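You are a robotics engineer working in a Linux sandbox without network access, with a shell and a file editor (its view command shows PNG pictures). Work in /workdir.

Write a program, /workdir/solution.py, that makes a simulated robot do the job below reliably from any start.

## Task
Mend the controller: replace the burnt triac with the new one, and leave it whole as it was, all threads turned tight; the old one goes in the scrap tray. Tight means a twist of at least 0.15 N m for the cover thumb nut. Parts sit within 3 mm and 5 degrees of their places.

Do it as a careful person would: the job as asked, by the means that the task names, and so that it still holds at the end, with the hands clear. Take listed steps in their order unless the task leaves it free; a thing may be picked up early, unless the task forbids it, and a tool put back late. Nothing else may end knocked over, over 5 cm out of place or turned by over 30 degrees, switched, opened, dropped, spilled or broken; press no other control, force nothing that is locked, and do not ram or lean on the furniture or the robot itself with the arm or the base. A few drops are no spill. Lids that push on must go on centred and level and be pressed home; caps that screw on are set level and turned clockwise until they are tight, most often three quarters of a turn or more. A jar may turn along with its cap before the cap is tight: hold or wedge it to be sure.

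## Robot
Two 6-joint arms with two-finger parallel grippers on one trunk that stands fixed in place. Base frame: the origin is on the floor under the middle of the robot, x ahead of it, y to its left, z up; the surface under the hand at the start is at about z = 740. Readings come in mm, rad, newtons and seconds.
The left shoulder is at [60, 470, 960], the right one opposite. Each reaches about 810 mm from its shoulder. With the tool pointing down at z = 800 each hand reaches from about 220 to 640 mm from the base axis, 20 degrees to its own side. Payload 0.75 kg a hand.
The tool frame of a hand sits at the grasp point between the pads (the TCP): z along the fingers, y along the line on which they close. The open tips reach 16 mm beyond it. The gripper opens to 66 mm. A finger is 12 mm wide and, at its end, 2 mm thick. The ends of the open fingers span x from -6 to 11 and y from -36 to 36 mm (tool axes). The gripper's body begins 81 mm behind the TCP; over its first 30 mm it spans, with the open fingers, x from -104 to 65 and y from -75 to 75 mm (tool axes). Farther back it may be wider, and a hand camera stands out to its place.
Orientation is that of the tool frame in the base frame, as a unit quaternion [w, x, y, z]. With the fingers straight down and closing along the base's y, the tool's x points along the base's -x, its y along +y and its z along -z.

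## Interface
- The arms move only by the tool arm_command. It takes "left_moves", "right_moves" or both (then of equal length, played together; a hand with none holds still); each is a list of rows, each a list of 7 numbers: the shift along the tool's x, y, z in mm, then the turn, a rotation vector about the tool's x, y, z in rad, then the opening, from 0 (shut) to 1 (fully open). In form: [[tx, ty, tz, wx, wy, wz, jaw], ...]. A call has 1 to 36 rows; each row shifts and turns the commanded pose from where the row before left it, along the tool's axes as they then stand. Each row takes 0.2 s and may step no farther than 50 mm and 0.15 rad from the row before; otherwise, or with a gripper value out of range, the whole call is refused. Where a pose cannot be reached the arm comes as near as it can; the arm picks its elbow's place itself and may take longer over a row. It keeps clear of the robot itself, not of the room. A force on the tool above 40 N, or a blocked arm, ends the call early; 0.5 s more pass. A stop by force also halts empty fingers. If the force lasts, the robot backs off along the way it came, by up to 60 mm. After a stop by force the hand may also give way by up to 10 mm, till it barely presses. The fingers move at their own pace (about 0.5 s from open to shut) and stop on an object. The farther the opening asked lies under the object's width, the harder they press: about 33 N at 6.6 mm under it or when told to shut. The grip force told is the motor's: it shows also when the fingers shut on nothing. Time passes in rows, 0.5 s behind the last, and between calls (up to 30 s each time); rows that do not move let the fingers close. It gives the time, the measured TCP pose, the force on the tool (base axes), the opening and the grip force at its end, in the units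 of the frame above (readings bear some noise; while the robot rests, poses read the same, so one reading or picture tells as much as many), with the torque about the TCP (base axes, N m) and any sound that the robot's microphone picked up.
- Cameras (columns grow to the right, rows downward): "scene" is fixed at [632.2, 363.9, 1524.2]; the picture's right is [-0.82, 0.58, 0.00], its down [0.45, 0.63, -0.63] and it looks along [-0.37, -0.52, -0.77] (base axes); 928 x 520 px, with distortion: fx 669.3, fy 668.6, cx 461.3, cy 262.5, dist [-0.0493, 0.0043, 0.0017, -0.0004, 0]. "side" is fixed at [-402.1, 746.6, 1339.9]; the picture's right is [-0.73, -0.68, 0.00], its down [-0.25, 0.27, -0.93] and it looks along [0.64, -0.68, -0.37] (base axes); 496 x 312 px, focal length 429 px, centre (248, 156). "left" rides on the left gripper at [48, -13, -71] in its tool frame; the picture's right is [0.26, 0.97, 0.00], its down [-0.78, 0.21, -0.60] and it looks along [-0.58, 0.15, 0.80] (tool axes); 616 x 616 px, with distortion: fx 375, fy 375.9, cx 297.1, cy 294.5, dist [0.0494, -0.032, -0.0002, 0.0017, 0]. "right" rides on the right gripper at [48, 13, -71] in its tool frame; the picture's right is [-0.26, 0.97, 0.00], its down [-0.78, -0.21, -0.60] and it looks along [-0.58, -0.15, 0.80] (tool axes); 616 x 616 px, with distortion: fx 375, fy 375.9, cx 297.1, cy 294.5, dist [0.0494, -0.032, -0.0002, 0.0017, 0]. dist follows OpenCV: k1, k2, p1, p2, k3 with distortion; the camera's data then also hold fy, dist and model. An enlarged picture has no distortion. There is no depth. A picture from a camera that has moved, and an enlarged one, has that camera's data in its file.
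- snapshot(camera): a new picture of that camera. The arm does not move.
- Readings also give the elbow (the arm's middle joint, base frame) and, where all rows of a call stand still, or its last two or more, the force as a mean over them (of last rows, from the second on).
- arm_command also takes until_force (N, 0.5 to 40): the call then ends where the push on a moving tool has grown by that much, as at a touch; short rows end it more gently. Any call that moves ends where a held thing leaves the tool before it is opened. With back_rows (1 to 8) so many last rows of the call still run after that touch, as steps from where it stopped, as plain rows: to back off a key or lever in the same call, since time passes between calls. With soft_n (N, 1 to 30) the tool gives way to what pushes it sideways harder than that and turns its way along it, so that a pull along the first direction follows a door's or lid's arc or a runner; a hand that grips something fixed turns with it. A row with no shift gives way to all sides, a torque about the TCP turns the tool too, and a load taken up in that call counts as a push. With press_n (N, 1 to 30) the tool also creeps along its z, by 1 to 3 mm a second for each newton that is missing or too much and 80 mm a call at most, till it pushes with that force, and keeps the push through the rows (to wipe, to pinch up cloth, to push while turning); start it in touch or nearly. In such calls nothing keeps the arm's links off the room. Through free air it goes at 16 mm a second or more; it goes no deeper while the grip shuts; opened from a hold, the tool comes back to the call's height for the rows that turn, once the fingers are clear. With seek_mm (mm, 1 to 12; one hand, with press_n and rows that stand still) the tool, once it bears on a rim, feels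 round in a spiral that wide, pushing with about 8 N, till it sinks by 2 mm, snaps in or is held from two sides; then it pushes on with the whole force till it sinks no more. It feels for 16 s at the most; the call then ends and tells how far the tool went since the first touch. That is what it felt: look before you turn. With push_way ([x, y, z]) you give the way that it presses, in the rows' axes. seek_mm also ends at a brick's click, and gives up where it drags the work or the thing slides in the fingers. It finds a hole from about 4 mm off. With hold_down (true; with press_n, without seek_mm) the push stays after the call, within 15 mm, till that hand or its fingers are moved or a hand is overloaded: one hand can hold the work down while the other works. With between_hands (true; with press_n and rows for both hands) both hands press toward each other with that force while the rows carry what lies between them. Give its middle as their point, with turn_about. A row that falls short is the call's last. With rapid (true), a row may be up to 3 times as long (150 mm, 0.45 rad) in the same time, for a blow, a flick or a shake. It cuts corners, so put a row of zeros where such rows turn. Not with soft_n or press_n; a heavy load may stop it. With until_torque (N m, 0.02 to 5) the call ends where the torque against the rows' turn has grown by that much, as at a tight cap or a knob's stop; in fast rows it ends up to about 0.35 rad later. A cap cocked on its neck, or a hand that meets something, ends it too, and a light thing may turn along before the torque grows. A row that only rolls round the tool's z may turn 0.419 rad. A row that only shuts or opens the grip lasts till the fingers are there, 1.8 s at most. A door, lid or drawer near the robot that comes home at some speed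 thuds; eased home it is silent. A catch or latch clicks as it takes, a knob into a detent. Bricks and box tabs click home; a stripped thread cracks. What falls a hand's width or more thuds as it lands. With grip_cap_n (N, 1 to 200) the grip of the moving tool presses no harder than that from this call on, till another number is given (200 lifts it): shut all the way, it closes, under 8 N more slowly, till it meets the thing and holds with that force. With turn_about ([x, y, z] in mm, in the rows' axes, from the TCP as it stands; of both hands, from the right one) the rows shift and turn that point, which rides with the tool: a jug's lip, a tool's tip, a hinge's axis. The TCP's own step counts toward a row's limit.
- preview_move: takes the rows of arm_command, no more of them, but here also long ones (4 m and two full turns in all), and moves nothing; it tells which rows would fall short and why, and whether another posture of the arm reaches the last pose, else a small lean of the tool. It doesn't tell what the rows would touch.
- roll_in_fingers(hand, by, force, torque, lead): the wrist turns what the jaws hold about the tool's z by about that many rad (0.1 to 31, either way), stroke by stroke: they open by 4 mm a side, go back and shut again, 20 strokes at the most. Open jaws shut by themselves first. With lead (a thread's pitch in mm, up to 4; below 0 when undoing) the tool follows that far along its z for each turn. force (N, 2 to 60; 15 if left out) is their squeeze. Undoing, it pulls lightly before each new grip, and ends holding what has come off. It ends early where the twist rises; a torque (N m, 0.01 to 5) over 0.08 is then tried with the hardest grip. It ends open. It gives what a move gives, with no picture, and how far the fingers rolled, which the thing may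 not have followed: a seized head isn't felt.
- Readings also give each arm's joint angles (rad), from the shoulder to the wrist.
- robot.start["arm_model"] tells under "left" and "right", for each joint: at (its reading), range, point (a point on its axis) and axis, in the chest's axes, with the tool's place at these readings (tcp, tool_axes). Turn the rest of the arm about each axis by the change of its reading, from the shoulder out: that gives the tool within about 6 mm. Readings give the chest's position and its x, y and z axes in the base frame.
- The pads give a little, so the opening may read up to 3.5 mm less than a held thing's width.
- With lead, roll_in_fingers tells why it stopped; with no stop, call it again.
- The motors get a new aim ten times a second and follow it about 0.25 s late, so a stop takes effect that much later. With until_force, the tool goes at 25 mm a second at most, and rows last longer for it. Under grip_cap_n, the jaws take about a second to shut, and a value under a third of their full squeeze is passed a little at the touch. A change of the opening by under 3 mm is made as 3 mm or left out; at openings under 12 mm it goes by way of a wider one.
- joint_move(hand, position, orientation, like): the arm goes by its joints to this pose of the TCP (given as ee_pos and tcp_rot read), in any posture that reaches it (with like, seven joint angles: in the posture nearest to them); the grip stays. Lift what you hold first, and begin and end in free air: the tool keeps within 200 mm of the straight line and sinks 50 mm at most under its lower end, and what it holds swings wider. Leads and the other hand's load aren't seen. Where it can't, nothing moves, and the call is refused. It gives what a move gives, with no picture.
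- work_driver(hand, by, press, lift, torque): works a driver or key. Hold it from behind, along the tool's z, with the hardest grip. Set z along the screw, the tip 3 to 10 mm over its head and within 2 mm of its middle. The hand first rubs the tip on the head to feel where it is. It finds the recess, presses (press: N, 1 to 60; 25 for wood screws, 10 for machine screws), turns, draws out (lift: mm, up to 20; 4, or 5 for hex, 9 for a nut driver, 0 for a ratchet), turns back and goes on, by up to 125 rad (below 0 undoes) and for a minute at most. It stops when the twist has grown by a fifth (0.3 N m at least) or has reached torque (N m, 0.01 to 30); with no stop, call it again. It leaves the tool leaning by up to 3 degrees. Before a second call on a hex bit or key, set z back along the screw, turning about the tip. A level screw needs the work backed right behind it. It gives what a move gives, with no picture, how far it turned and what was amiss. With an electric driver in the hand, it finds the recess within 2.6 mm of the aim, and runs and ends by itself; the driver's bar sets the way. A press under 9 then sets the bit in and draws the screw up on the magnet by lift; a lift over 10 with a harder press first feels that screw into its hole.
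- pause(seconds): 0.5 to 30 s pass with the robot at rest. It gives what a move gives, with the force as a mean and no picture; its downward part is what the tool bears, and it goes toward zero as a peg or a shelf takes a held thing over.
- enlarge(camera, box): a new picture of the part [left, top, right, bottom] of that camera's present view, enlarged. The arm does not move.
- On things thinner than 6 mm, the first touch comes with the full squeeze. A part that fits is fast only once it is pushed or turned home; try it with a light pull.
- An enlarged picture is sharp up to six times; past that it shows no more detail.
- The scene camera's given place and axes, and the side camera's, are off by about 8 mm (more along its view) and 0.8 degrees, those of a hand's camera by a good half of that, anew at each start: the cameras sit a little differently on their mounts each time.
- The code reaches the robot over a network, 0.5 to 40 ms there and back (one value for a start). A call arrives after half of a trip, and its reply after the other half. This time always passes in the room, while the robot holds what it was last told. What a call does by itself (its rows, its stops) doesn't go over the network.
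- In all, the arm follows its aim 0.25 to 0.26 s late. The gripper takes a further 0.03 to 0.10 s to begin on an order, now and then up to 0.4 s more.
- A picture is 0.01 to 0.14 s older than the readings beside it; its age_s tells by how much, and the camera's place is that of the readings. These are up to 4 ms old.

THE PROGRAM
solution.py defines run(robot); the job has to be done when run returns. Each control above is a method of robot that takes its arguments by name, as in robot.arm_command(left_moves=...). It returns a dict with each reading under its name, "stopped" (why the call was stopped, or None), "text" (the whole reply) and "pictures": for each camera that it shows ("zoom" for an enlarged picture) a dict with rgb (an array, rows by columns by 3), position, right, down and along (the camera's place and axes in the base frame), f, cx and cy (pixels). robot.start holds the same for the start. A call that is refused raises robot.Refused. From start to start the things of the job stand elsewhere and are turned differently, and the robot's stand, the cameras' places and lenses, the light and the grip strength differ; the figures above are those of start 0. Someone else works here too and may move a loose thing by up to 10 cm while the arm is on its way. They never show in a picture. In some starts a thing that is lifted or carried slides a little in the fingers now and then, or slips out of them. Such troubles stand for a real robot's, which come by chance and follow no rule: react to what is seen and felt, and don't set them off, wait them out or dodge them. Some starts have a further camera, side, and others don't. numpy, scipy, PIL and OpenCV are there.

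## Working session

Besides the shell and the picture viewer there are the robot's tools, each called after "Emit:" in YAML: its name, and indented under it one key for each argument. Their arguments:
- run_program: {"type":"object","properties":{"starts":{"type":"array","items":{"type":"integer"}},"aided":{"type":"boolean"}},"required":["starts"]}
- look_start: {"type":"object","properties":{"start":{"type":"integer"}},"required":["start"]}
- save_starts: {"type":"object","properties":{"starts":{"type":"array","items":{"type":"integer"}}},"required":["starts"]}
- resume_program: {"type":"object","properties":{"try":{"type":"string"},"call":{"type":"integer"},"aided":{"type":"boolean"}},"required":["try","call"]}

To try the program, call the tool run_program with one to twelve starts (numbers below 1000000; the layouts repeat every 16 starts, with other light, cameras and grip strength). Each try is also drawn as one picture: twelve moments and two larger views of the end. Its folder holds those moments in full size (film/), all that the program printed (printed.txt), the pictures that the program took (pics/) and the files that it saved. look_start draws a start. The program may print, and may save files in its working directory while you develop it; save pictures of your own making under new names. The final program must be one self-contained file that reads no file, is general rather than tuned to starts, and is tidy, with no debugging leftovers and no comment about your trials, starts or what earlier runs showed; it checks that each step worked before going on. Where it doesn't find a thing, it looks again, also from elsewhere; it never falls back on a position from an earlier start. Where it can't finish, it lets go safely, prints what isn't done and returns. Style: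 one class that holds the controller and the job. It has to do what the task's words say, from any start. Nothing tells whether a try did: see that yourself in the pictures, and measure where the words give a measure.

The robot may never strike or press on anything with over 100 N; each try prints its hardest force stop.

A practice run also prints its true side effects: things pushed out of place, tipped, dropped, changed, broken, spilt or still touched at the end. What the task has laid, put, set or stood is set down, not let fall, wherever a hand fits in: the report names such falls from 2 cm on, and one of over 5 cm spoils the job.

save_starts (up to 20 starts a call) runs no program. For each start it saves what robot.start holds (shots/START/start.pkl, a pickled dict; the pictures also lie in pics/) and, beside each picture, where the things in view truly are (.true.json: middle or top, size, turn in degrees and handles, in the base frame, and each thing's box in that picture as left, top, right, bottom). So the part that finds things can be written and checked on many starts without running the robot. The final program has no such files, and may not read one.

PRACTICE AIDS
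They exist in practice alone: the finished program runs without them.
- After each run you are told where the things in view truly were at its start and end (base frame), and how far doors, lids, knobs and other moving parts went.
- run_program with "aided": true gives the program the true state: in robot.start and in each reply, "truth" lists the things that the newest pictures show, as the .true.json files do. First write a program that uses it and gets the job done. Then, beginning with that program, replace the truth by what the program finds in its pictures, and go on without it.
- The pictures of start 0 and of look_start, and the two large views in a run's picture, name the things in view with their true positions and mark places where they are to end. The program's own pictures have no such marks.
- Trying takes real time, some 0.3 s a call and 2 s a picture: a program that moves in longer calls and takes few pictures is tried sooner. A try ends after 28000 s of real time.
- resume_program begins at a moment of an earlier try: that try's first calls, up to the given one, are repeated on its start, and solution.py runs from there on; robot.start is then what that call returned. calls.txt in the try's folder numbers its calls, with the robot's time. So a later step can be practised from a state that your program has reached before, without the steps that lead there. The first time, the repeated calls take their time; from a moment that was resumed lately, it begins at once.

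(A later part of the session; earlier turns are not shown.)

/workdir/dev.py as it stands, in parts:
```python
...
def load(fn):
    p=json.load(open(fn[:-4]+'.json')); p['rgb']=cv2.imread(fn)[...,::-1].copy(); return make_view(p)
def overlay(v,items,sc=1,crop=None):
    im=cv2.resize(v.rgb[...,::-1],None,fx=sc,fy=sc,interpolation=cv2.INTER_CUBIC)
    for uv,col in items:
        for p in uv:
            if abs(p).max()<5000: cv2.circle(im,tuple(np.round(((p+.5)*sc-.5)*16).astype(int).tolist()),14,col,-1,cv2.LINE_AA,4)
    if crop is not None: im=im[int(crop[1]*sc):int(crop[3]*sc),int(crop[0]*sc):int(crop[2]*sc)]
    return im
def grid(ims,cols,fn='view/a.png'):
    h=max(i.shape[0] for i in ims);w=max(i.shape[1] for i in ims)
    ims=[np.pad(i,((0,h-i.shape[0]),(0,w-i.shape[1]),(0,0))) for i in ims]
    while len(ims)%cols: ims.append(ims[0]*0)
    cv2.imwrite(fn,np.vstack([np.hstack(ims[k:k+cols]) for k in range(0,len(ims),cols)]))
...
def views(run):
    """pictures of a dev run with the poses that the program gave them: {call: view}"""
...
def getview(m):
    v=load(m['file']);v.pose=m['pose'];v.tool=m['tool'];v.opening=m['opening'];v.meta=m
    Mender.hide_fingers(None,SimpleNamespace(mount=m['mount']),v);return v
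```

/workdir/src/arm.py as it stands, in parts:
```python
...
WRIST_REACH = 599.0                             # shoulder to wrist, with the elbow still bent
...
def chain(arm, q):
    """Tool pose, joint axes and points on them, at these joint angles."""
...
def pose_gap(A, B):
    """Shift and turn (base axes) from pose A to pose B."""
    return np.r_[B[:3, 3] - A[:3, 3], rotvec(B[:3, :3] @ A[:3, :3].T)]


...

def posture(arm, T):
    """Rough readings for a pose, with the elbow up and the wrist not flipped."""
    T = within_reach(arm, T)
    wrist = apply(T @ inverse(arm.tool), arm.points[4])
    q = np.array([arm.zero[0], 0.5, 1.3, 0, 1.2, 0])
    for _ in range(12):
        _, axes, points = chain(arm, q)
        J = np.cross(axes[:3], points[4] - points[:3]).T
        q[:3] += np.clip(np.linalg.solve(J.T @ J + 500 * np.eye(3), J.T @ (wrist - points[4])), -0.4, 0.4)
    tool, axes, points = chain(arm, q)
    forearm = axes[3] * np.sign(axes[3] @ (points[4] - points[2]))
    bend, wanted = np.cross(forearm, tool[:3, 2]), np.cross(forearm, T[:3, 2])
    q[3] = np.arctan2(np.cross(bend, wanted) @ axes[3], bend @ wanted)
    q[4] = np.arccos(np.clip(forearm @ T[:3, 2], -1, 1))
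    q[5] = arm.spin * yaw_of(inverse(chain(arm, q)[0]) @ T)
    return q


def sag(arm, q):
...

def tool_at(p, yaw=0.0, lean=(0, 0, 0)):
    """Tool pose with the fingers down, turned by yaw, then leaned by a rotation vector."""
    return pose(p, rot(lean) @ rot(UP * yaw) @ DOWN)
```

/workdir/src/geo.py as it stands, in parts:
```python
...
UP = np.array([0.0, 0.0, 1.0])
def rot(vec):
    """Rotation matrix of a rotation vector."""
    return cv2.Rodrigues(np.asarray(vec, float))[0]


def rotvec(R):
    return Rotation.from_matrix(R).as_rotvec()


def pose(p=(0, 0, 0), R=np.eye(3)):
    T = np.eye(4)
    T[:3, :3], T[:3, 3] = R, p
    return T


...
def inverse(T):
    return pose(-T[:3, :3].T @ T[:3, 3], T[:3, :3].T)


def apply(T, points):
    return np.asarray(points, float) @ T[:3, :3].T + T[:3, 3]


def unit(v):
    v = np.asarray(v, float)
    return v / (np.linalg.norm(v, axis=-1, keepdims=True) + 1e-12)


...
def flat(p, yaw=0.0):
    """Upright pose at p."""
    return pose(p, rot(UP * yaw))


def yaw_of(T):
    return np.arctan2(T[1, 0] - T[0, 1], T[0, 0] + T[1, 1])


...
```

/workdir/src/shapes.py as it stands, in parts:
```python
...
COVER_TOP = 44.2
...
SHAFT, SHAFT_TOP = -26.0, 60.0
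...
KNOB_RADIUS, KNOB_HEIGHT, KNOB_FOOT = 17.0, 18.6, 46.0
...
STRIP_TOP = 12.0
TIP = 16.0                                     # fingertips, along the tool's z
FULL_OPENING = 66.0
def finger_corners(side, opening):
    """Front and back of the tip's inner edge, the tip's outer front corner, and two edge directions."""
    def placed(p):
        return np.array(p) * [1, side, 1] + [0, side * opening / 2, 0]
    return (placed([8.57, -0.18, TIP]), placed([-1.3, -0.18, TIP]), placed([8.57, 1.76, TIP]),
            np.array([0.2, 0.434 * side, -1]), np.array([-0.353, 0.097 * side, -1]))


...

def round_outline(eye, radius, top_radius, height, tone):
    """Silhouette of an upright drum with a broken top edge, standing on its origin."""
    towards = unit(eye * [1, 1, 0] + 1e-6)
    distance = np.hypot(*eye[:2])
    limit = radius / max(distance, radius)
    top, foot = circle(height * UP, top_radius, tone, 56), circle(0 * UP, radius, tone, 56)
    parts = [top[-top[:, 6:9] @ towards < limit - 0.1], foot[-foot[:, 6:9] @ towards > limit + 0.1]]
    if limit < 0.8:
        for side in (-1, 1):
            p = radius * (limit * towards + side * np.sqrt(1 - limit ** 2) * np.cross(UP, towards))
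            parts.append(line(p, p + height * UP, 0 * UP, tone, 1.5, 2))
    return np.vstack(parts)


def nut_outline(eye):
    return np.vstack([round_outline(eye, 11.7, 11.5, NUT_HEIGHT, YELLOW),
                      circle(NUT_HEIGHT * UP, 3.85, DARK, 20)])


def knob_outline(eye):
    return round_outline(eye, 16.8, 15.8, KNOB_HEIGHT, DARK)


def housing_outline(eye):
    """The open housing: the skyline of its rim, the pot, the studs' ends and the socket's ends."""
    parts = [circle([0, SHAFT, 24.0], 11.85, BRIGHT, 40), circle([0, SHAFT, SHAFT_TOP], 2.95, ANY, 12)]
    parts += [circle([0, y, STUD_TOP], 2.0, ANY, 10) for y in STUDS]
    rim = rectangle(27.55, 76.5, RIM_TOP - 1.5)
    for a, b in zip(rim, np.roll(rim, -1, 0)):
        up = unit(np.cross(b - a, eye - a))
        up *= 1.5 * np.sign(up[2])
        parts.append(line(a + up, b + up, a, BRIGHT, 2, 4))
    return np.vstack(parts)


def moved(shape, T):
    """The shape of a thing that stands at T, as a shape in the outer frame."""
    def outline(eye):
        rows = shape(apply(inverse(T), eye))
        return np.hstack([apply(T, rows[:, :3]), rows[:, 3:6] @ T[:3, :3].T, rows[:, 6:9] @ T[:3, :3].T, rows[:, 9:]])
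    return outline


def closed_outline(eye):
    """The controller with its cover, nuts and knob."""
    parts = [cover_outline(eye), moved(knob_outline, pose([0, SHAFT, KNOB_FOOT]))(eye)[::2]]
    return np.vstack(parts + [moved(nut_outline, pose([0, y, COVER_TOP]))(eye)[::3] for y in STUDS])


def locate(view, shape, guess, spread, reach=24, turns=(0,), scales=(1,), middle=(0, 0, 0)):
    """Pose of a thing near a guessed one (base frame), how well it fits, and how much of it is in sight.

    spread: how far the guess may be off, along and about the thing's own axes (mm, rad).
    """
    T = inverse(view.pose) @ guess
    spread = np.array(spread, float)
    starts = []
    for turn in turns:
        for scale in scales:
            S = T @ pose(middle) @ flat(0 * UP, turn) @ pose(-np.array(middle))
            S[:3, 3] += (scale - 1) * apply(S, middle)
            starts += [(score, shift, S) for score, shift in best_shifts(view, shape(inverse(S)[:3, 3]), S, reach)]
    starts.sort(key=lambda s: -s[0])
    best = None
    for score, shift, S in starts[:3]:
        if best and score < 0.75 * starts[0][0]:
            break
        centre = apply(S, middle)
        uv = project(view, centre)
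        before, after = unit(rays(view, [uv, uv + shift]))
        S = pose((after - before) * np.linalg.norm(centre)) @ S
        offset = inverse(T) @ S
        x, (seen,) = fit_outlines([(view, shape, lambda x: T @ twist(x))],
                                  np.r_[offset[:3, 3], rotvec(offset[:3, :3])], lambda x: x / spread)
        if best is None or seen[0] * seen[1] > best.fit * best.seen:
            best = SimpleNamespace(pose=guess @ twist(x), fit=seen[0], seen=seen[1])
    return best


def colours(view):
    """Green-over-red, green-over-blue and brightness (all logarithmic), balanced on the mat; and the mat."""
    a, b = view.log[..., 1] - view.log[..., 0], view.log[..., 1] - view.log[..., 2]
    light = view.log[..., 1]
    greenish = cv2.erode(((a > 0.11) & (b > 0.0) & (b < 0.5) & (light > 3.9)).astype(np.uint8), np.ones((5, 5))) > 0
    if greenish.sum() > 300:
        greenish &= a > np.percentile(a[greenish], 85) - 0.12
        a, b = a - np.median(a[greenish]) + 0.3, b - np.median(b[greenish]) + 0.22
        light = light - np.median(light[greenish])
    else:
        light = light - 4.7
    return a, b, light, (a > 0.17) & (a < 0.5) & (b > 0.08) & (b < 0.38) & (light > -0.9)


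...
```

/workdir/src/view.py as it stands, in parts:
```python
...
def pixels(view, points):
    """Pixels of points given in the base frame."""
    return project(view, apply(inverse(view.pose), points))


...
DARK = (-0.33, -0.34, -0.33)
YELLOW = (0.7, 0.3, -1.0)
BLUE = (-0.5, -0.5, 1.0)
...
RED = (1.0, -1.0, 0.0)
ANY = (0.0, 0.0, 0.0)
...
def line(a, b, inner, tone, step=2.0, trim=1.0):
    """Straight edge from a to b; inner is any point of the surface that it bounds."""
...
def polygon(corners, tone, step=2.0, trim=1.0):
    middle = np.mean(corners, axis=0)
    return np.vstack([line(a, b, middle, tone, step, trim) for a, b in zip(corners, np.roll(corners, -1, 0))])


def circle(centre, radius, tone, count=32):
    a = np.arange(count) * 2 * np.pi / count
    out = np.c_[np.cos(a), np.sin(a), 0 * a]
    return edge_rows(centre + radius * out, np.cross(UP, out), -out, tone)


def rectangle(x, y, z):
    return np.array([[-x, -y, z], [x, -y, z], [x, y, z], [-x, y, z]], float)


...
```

View /workdir/view/a.png

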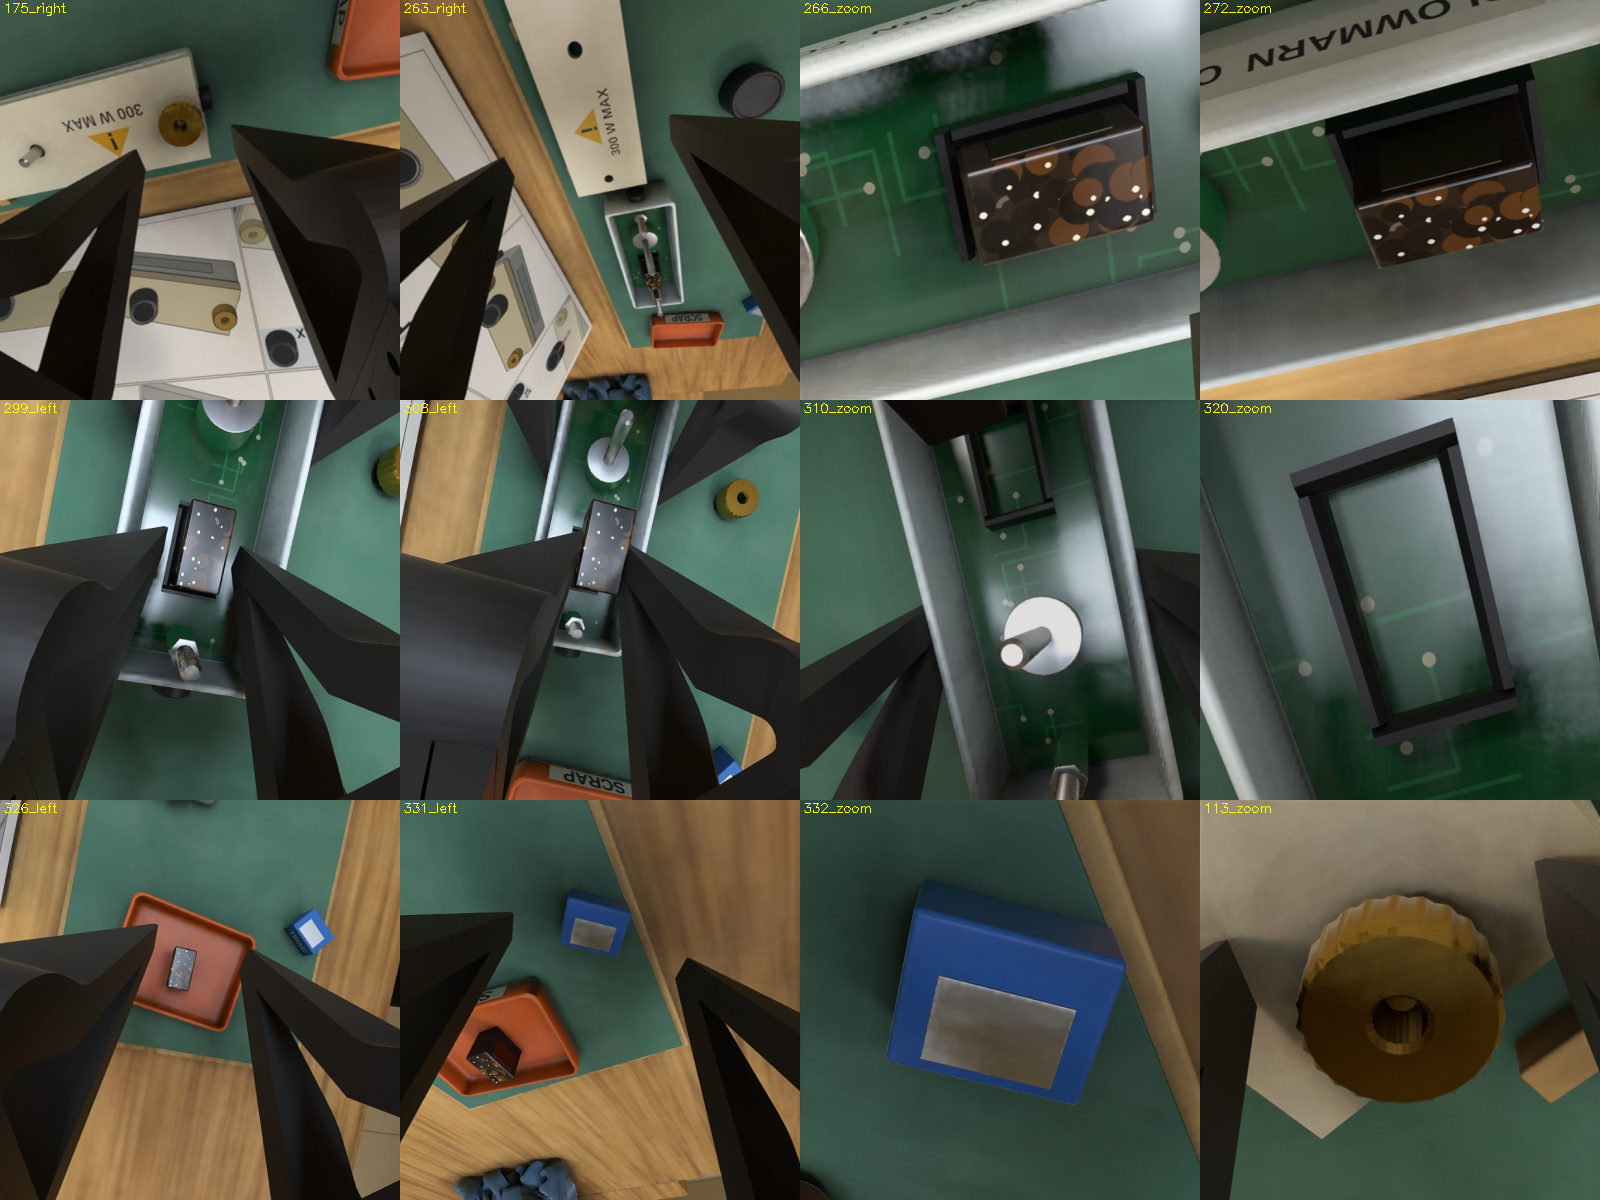

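```bash
cd /workdir && cp -r src src_old1 && python3 - <<'E'
s=open('src/shapes.py').read()
s=s.replace("TIP = 16.0 ", "TRIAC_HALF = np.array([8.0, 15.0, 11.5])       # across its plates, along it, and up to its lettered top\nTRAY_HALF, TRAY_FLOOR = np.array([50.0, 40.0, 9.0]), 4.0\nTIP = 16.0 ")
s=s.replace('''def housing_outline(eye):''','''def block_outline(eye, half, rounding, tone, step=1.2, trim=2.0):
    """Silhouette of a block with rounded edges, about its middle."""
    parts = []
    for k, along in enumerate(np.eye(3)):
        across = [(k + 1) % 3, (k + 2) % 3]
        for signs in ((1, 1), (1, -1), (-1, 1), (-1, -1)):
            if (eye[across] * signs > half[across]).sum() == 1 and half[k] > trim:
                p = np.zeros(3)
                p[across] = (half[across] - rounding) * signs
                out = unit(np.cross(along, eye - p))
                p += rounding * out * np.sign(out @ p)
                parts.append(line(p - along * half[k], p + along * half[k], 0 * p, tone, step, trim))
    return np.vstack(parts)


def triac_outline(eye):
    parts = [block_outline(eye, TRIAC_HALF, 1.0, BLUE)]
    if abs(eye[0]) - TRIAC_HALF[0] > 0.25 * np.linalg.norm(eye):
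        plate = rectangle(6.4, 9.95, 8.2 * np.sign(eye[0]))[:, ::-1] + 3.0 * UP
        parts.append(polygon(plate, YELLOW, 1.2))
    return np.vstack(parts)


def burnt_outline(eye):
    return block_outline(eye, TRIAC_HALF, 1.0, ANY)


def tray_outline(eye):
    return block_outline(eye, TRAY_HALF, 2.0, RED, 3, 12)


def housing_outline(eye):''')
open('src/shapes.py','w').write(s)
E
cat > a15.py <<'E'
from dev import *
M=views('runs/020_start0');ims=[]
for k in [k for k in M if 'zoom' not in M[k]['file']][:4]:
    v=getview(M[k]);lev=M[k]['level']
    f=locate(v,tray_outline,flat([417,105,lev+9],-.14),[20,20,2,.01,.01,.2],40,(-.1,0,.1));print(k,f.fit,f.seen,f.pose[:3,3],np.degrees(yaw_of(f.pose)))
    ims.append(overlay(v,[(pixels(v,apply(f.pose,tray_outline(apply(inverse(f.pose),v.pose[:3,3]))[:,:3])),(255,255,0))],.7))
grid(ims,4)
for fn,pts in (('runs/020_start0/pics/326_left.png',dict(tray=(230,250),blue=(478,178),plate=(482,205),burnt=(280,260),wood=(560,300),mat=(300,80))),
 ('runs/020_start0/pics/331_left.png',dict(tray=(220,380),blue=(300,160),wood=(500,150),burnt=(140,380),shirt=(170,590))),
 ('runs/016_start0/pics/263_right.png',dict(knob=(540,140),cover=(280,120),tri=(292,205),wood=(150,40))),
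 ('runs/019_start0/pics/308_left.png',dict(nut=(505,150))),('runs/016_start0/pics/175_right.png',dict(nut=(262,205),cover=(120,170)))):
    v=load(fn);a,b,l,g=colours(v)
    for n,(x,y) in pts.items():print(n,np.array([a[y,x],b[y,x],l[y,x]]),end='; ')
    print()
E
python3 a15.py
```

```text
271 0.8405797101449275 0.5847457627118644 [414.01 106.62 762.12] -8.002448286135525
278 1.0 0.6440677966101694 [414.93 104.31 763.41] -8.199502078349393
280 0.940677966101695 1.0 [418.35 104.26 762.2 ] -8.17176163262924
283 1.0 0.652542372881356 [417.81 106.91 760.09] -7.449429329461066
tray [-0.49  0.26 -0.16]; blue [ 0.5  -0.43 -0.03]; plate [-0.01  0.03  0.57]; burnt [0.   0.01 0.04]; wood [-0.3   0.52  0.08]; mat [0.28 0.21 0.04]; 
tray [-0.68  0.54  0.03]; blue [ 0.51 -0.4  -0.38]; wood [-0.33  0.5   0.04]; burnt [-0.39  0.24 -1.3 ]; shirt [ 0.14  0.02 -1.23]; 
knob [-0.05  0.04 -0.29]; cover [-0.09  0.2   0.5 ]; tri [-0.27  0.92  0.36]; wood [ 0.31  0.24 -0.14]; 
nut [-0.28  0.86  0.  ]; 
nut [-0.35  1.09 -0.28]; cover [-0.08  0.2   0.73]; 
```

View /workdir/view/a.png

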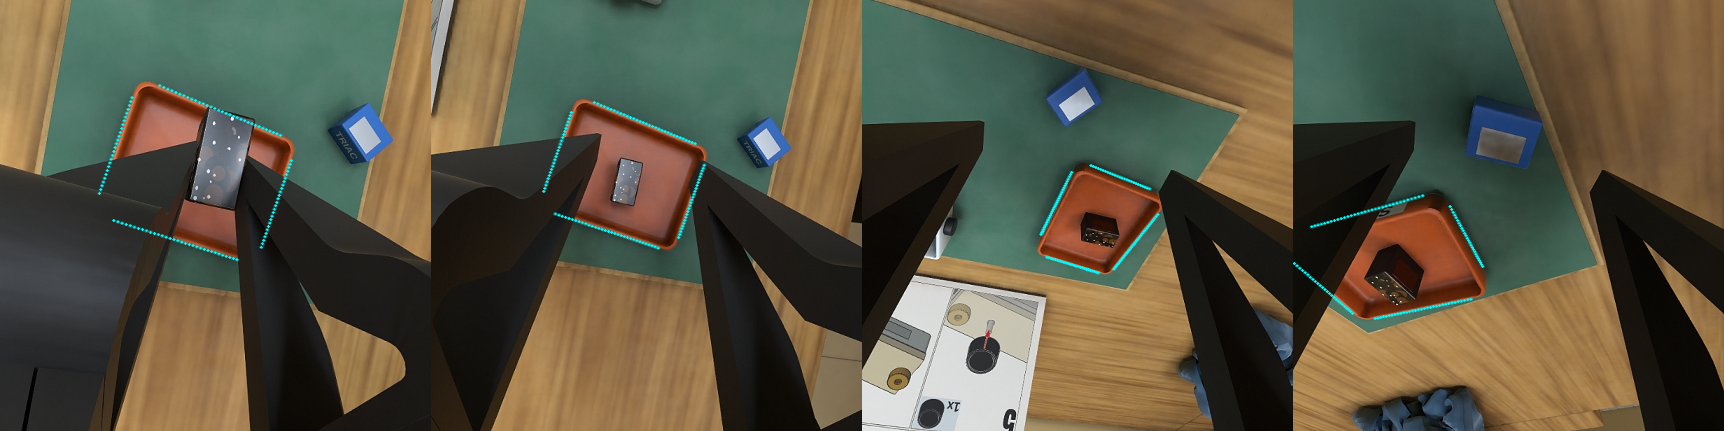

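```bash
cd /workdir && python3 - <<'E'
s=open('src/shapes.py').read()
old=s[s.index('def nut_outline'):s.index('def block_outline')]
s=s.replace(old,'''def nut_outline(eye):
    return np.vstack([round_outline(eye, 11.75, 11.6, -4.3, 6.4, YELLOW), circle([0, 0, 6.5], 3.85, ANY, 20)])


def knob_outline(eye):
    return round_outline(eye, 16.8, 15.8, -9.3, 9.3, DARK)


''')
old=s[s.index('def round_outline'):s.index('def nut_outline')]
s=s.replace(old,'''def round_outline(eye, radius, top_radius, foot_z, top_z, tone):
    """Silhouette of an upright drum with a broken top edge."""
    towards = unit(eye * [1, 1, 0] + 1e-6)
    limit = radius / max(np.hypot(*eye[:2]), radius)
    top, foot = circle(top_z * UP, top_radius, tone, 56), circle(foot_z * UP, radius, tone, 56)
    parts = [top[-top[:, 6:9] @ towards < limit - 0.1], foot[-foot[:, 6:9] @ towards > limit + 0.1]]
    if limit < 0.8:
        for side in (-1, 1):
            p = radius * (limit * towards + side * np.sqrt(1 - limit ** 2) * np.cross(UP, towards))
            parts.append(line(p + foot_z * UP, p + top_z * UP, 0 * UP, tone, 1.5, 2))
    return np.vstack(parts)


''')
s=s.replace("pose([0, SHAFT, KNOB_FOOT]))(eye)[::2]]","pose([0, SHAFT, KNOB_FOOT + 9.3]))(eye)[::2]]").replace("pose([0, y, COVER_TOP]))(eye)[::3]","pose([0, y, COVER_TOP + 6.5]))(eye)[::3]")
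s=s.replace('''def locate(''','''def make_thing(name, shape, half, colour, seat=None, turns=0):
    """A part, with its frame at its middle. seat: its place in the controller. turns: how many
    different looks it has as it is turned round; 0 for a round thing."""
    return SimpleNamespace(name=name, shape=shape, half=np.array(half, float), colour=colour, turns=turns,
                           seat=None if seat is None else pose(seat), fitted=seat is not None, pose=None)


def corners(half):
    return np.array([[x, y, z] for x in (-1, 1) for y in (-1, 1) for z in (-1, 1)]) * half


def box_distance(points, T, half):
    """Least distance of points from a box; below zero inside it."""
    beyond = np.abs(apply(inverse(T), points)) - half
    return (np.linalg.norm(np.maximum(beyond, 0), axis=1) + np.minimum(beyond.max(1), 0)).min()


def box_points(half, step):
    """Points all over a box."""
    axes = [np.linspace(-h, h, int(2 * h / step) + 2) for h in half]
    points = np.stack(np.meshgrid(*axes), -1).reshape(-1, 3)
    return points[(np.abs(points) >= half).any(1)]


HAND_BODY = np.vstack([box_points([84.5, 75, 15], 18) + [-19.5, 0, -96], box_points([12, 30, 15], 18) + [-108, 0, -135],
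                       box_points([20, 35, 10], 18) + [50, 0, -80]])


def hand_points(opening):
    """Points on the fingers and the gripper's body, in the tool's frame."""
    parts = [HAND_BODY]
    for side in (-1, 1):
        front, back, outer, front_way, back_way = finger_corners(side, opening)
        along = np.r_[0:40:4, 40:90:8][:, None]
        parts += [outer + along * front_way, back + along * back_way, front + along * [0.2, 0.097 * side, -1]]
    return np.vstack(parts)


def resting(T):
    """The pose nearest to T in which one of the thing's axes is upright."""
    axis = T[:3, np.abs(T[2, :3]).argmax()]
    tip = np.cross(axis * np.sign(axis[2]), UP)
    return pose(T[:3, 3], rot(unit(tip) * np.arcsin(min(np.linalg.norm(tip), 1))) @ T[:3, :3])


def half_height(thing, T):
    return np.abs(T[2, :3]) @ thing.half


def locate(''',1)
s=s.replace('''def colours(view):''','''def locate_thing(view, thing, guess, spread, reach=24, turns=(0,)):
    """Like locate, for a thing at rest; spread and turns go by the base's axes."""
    turned = pose(0 * UP, guess[:3, :3])
    found = locate(view, moved(thing.shape, turned), pose(guess[:3, 3]), spread, reach, turns)
    found.pose = found.pose @ turned
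    return found


def colours(view):''')
open('src/shapes.py','w').write(s)
g=open('src/geo.py').read()
g=g.replace('''def yaw_of(T):''','''def raised(T, height):
    return pose(UP * height) @ T


def yaw_of(T):''')
open('src/geo.py','w').write(g)
a=open('src/arm.py').read()
a=a.replace('''def tool_at(''','''def path(arm, start, goal, step=35.0, turn=0.125):
    """Poses along a straight line, with the wrist rolling the way that its range allows."""
    roll = arm.spin * (posture(arm, goal)[5] - posture(arm, start, arm.q[5])[5])
    gap = pose_gap(start, goal @ flat(0 * UP, -roll))
    count = int(max(np.linalg.norm(gap[:3]) / step, np.linalg.norm(gap[3:] + roll * start[:3, 2]) / turn)) + 1
    return [pose(start[:3, 3] + gap[:3] * share, rot(gap[3:] * share) @ start[:3, :3] @ rot(UP * roll * share))
            for share in np.arange(1, count + 1) / count]


def spare_reach(arm, T):
    """How much farther the wrist could go from the shoulder."""
    wrist = apply(T @ inverse(arm.tool), arm.points[4])
    return WRIST_REACH - np.linalg.norm(wrist - arm.points[1] - arm.errors[6:9])


def tips_at(p, yaw=0.0, lean=0.0, x=3.6):
    """Tool pose with the fingertips at p, turned by yaw, and leaned about the line on which they close:
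    above 0 with the camera uppermost. x is the tips' place along the tool's x."""
    return tool_at(p, yaw) @ pose(0 * UP, rot([0, LEAN_SIGN * lean, 0])) @ pose([-x, 0, -TIP])


def tool_at(''')
a=a.replace('''def posture(arm, T):''','''def posture(arm, T, roll=0.0):''').replace("    q[5] = arm.spin * yaw_of(inverse(chain(arm, q)[0]) @ T)\n","    q[5] = arm.spin * yaw_of(inverse(chain(arm, q)[0]) @ T)\n    if abs(q[5]) > 2.6 and abs(roll) > 2.6 and q[5] * roll < 0:\n        q[5] += 2 * np.pi * np.sign(roll)\n")
open('src/arm.py','w').write(a)
E
python3 - <<'E'
from dev import *
A=tool_at([0,0,0],np.pi/2,(-0.6,0,0));B=tool_at([0,0,0],np.pi/2)
print(rotvec((inverse(B)@A)[:3,:3]), 'camera z', apply(A,[48,0,-71]))
A=tool_at([0,0,0],-np.pi/2,(0.56,0,0));B=tool_at([0,0,0],-np.pi/2)
print(rotvec((inverse(B)@A)[:3,:3]), 'camera z', apply(A,[48,0,-71]))
E
```

```text
[ 0.   0.6 -0. ] camera z [-0.    0.47 85.7 ]
[-0.    0.56 -0.  ] camera z [-0.    2.95 85.65]
```

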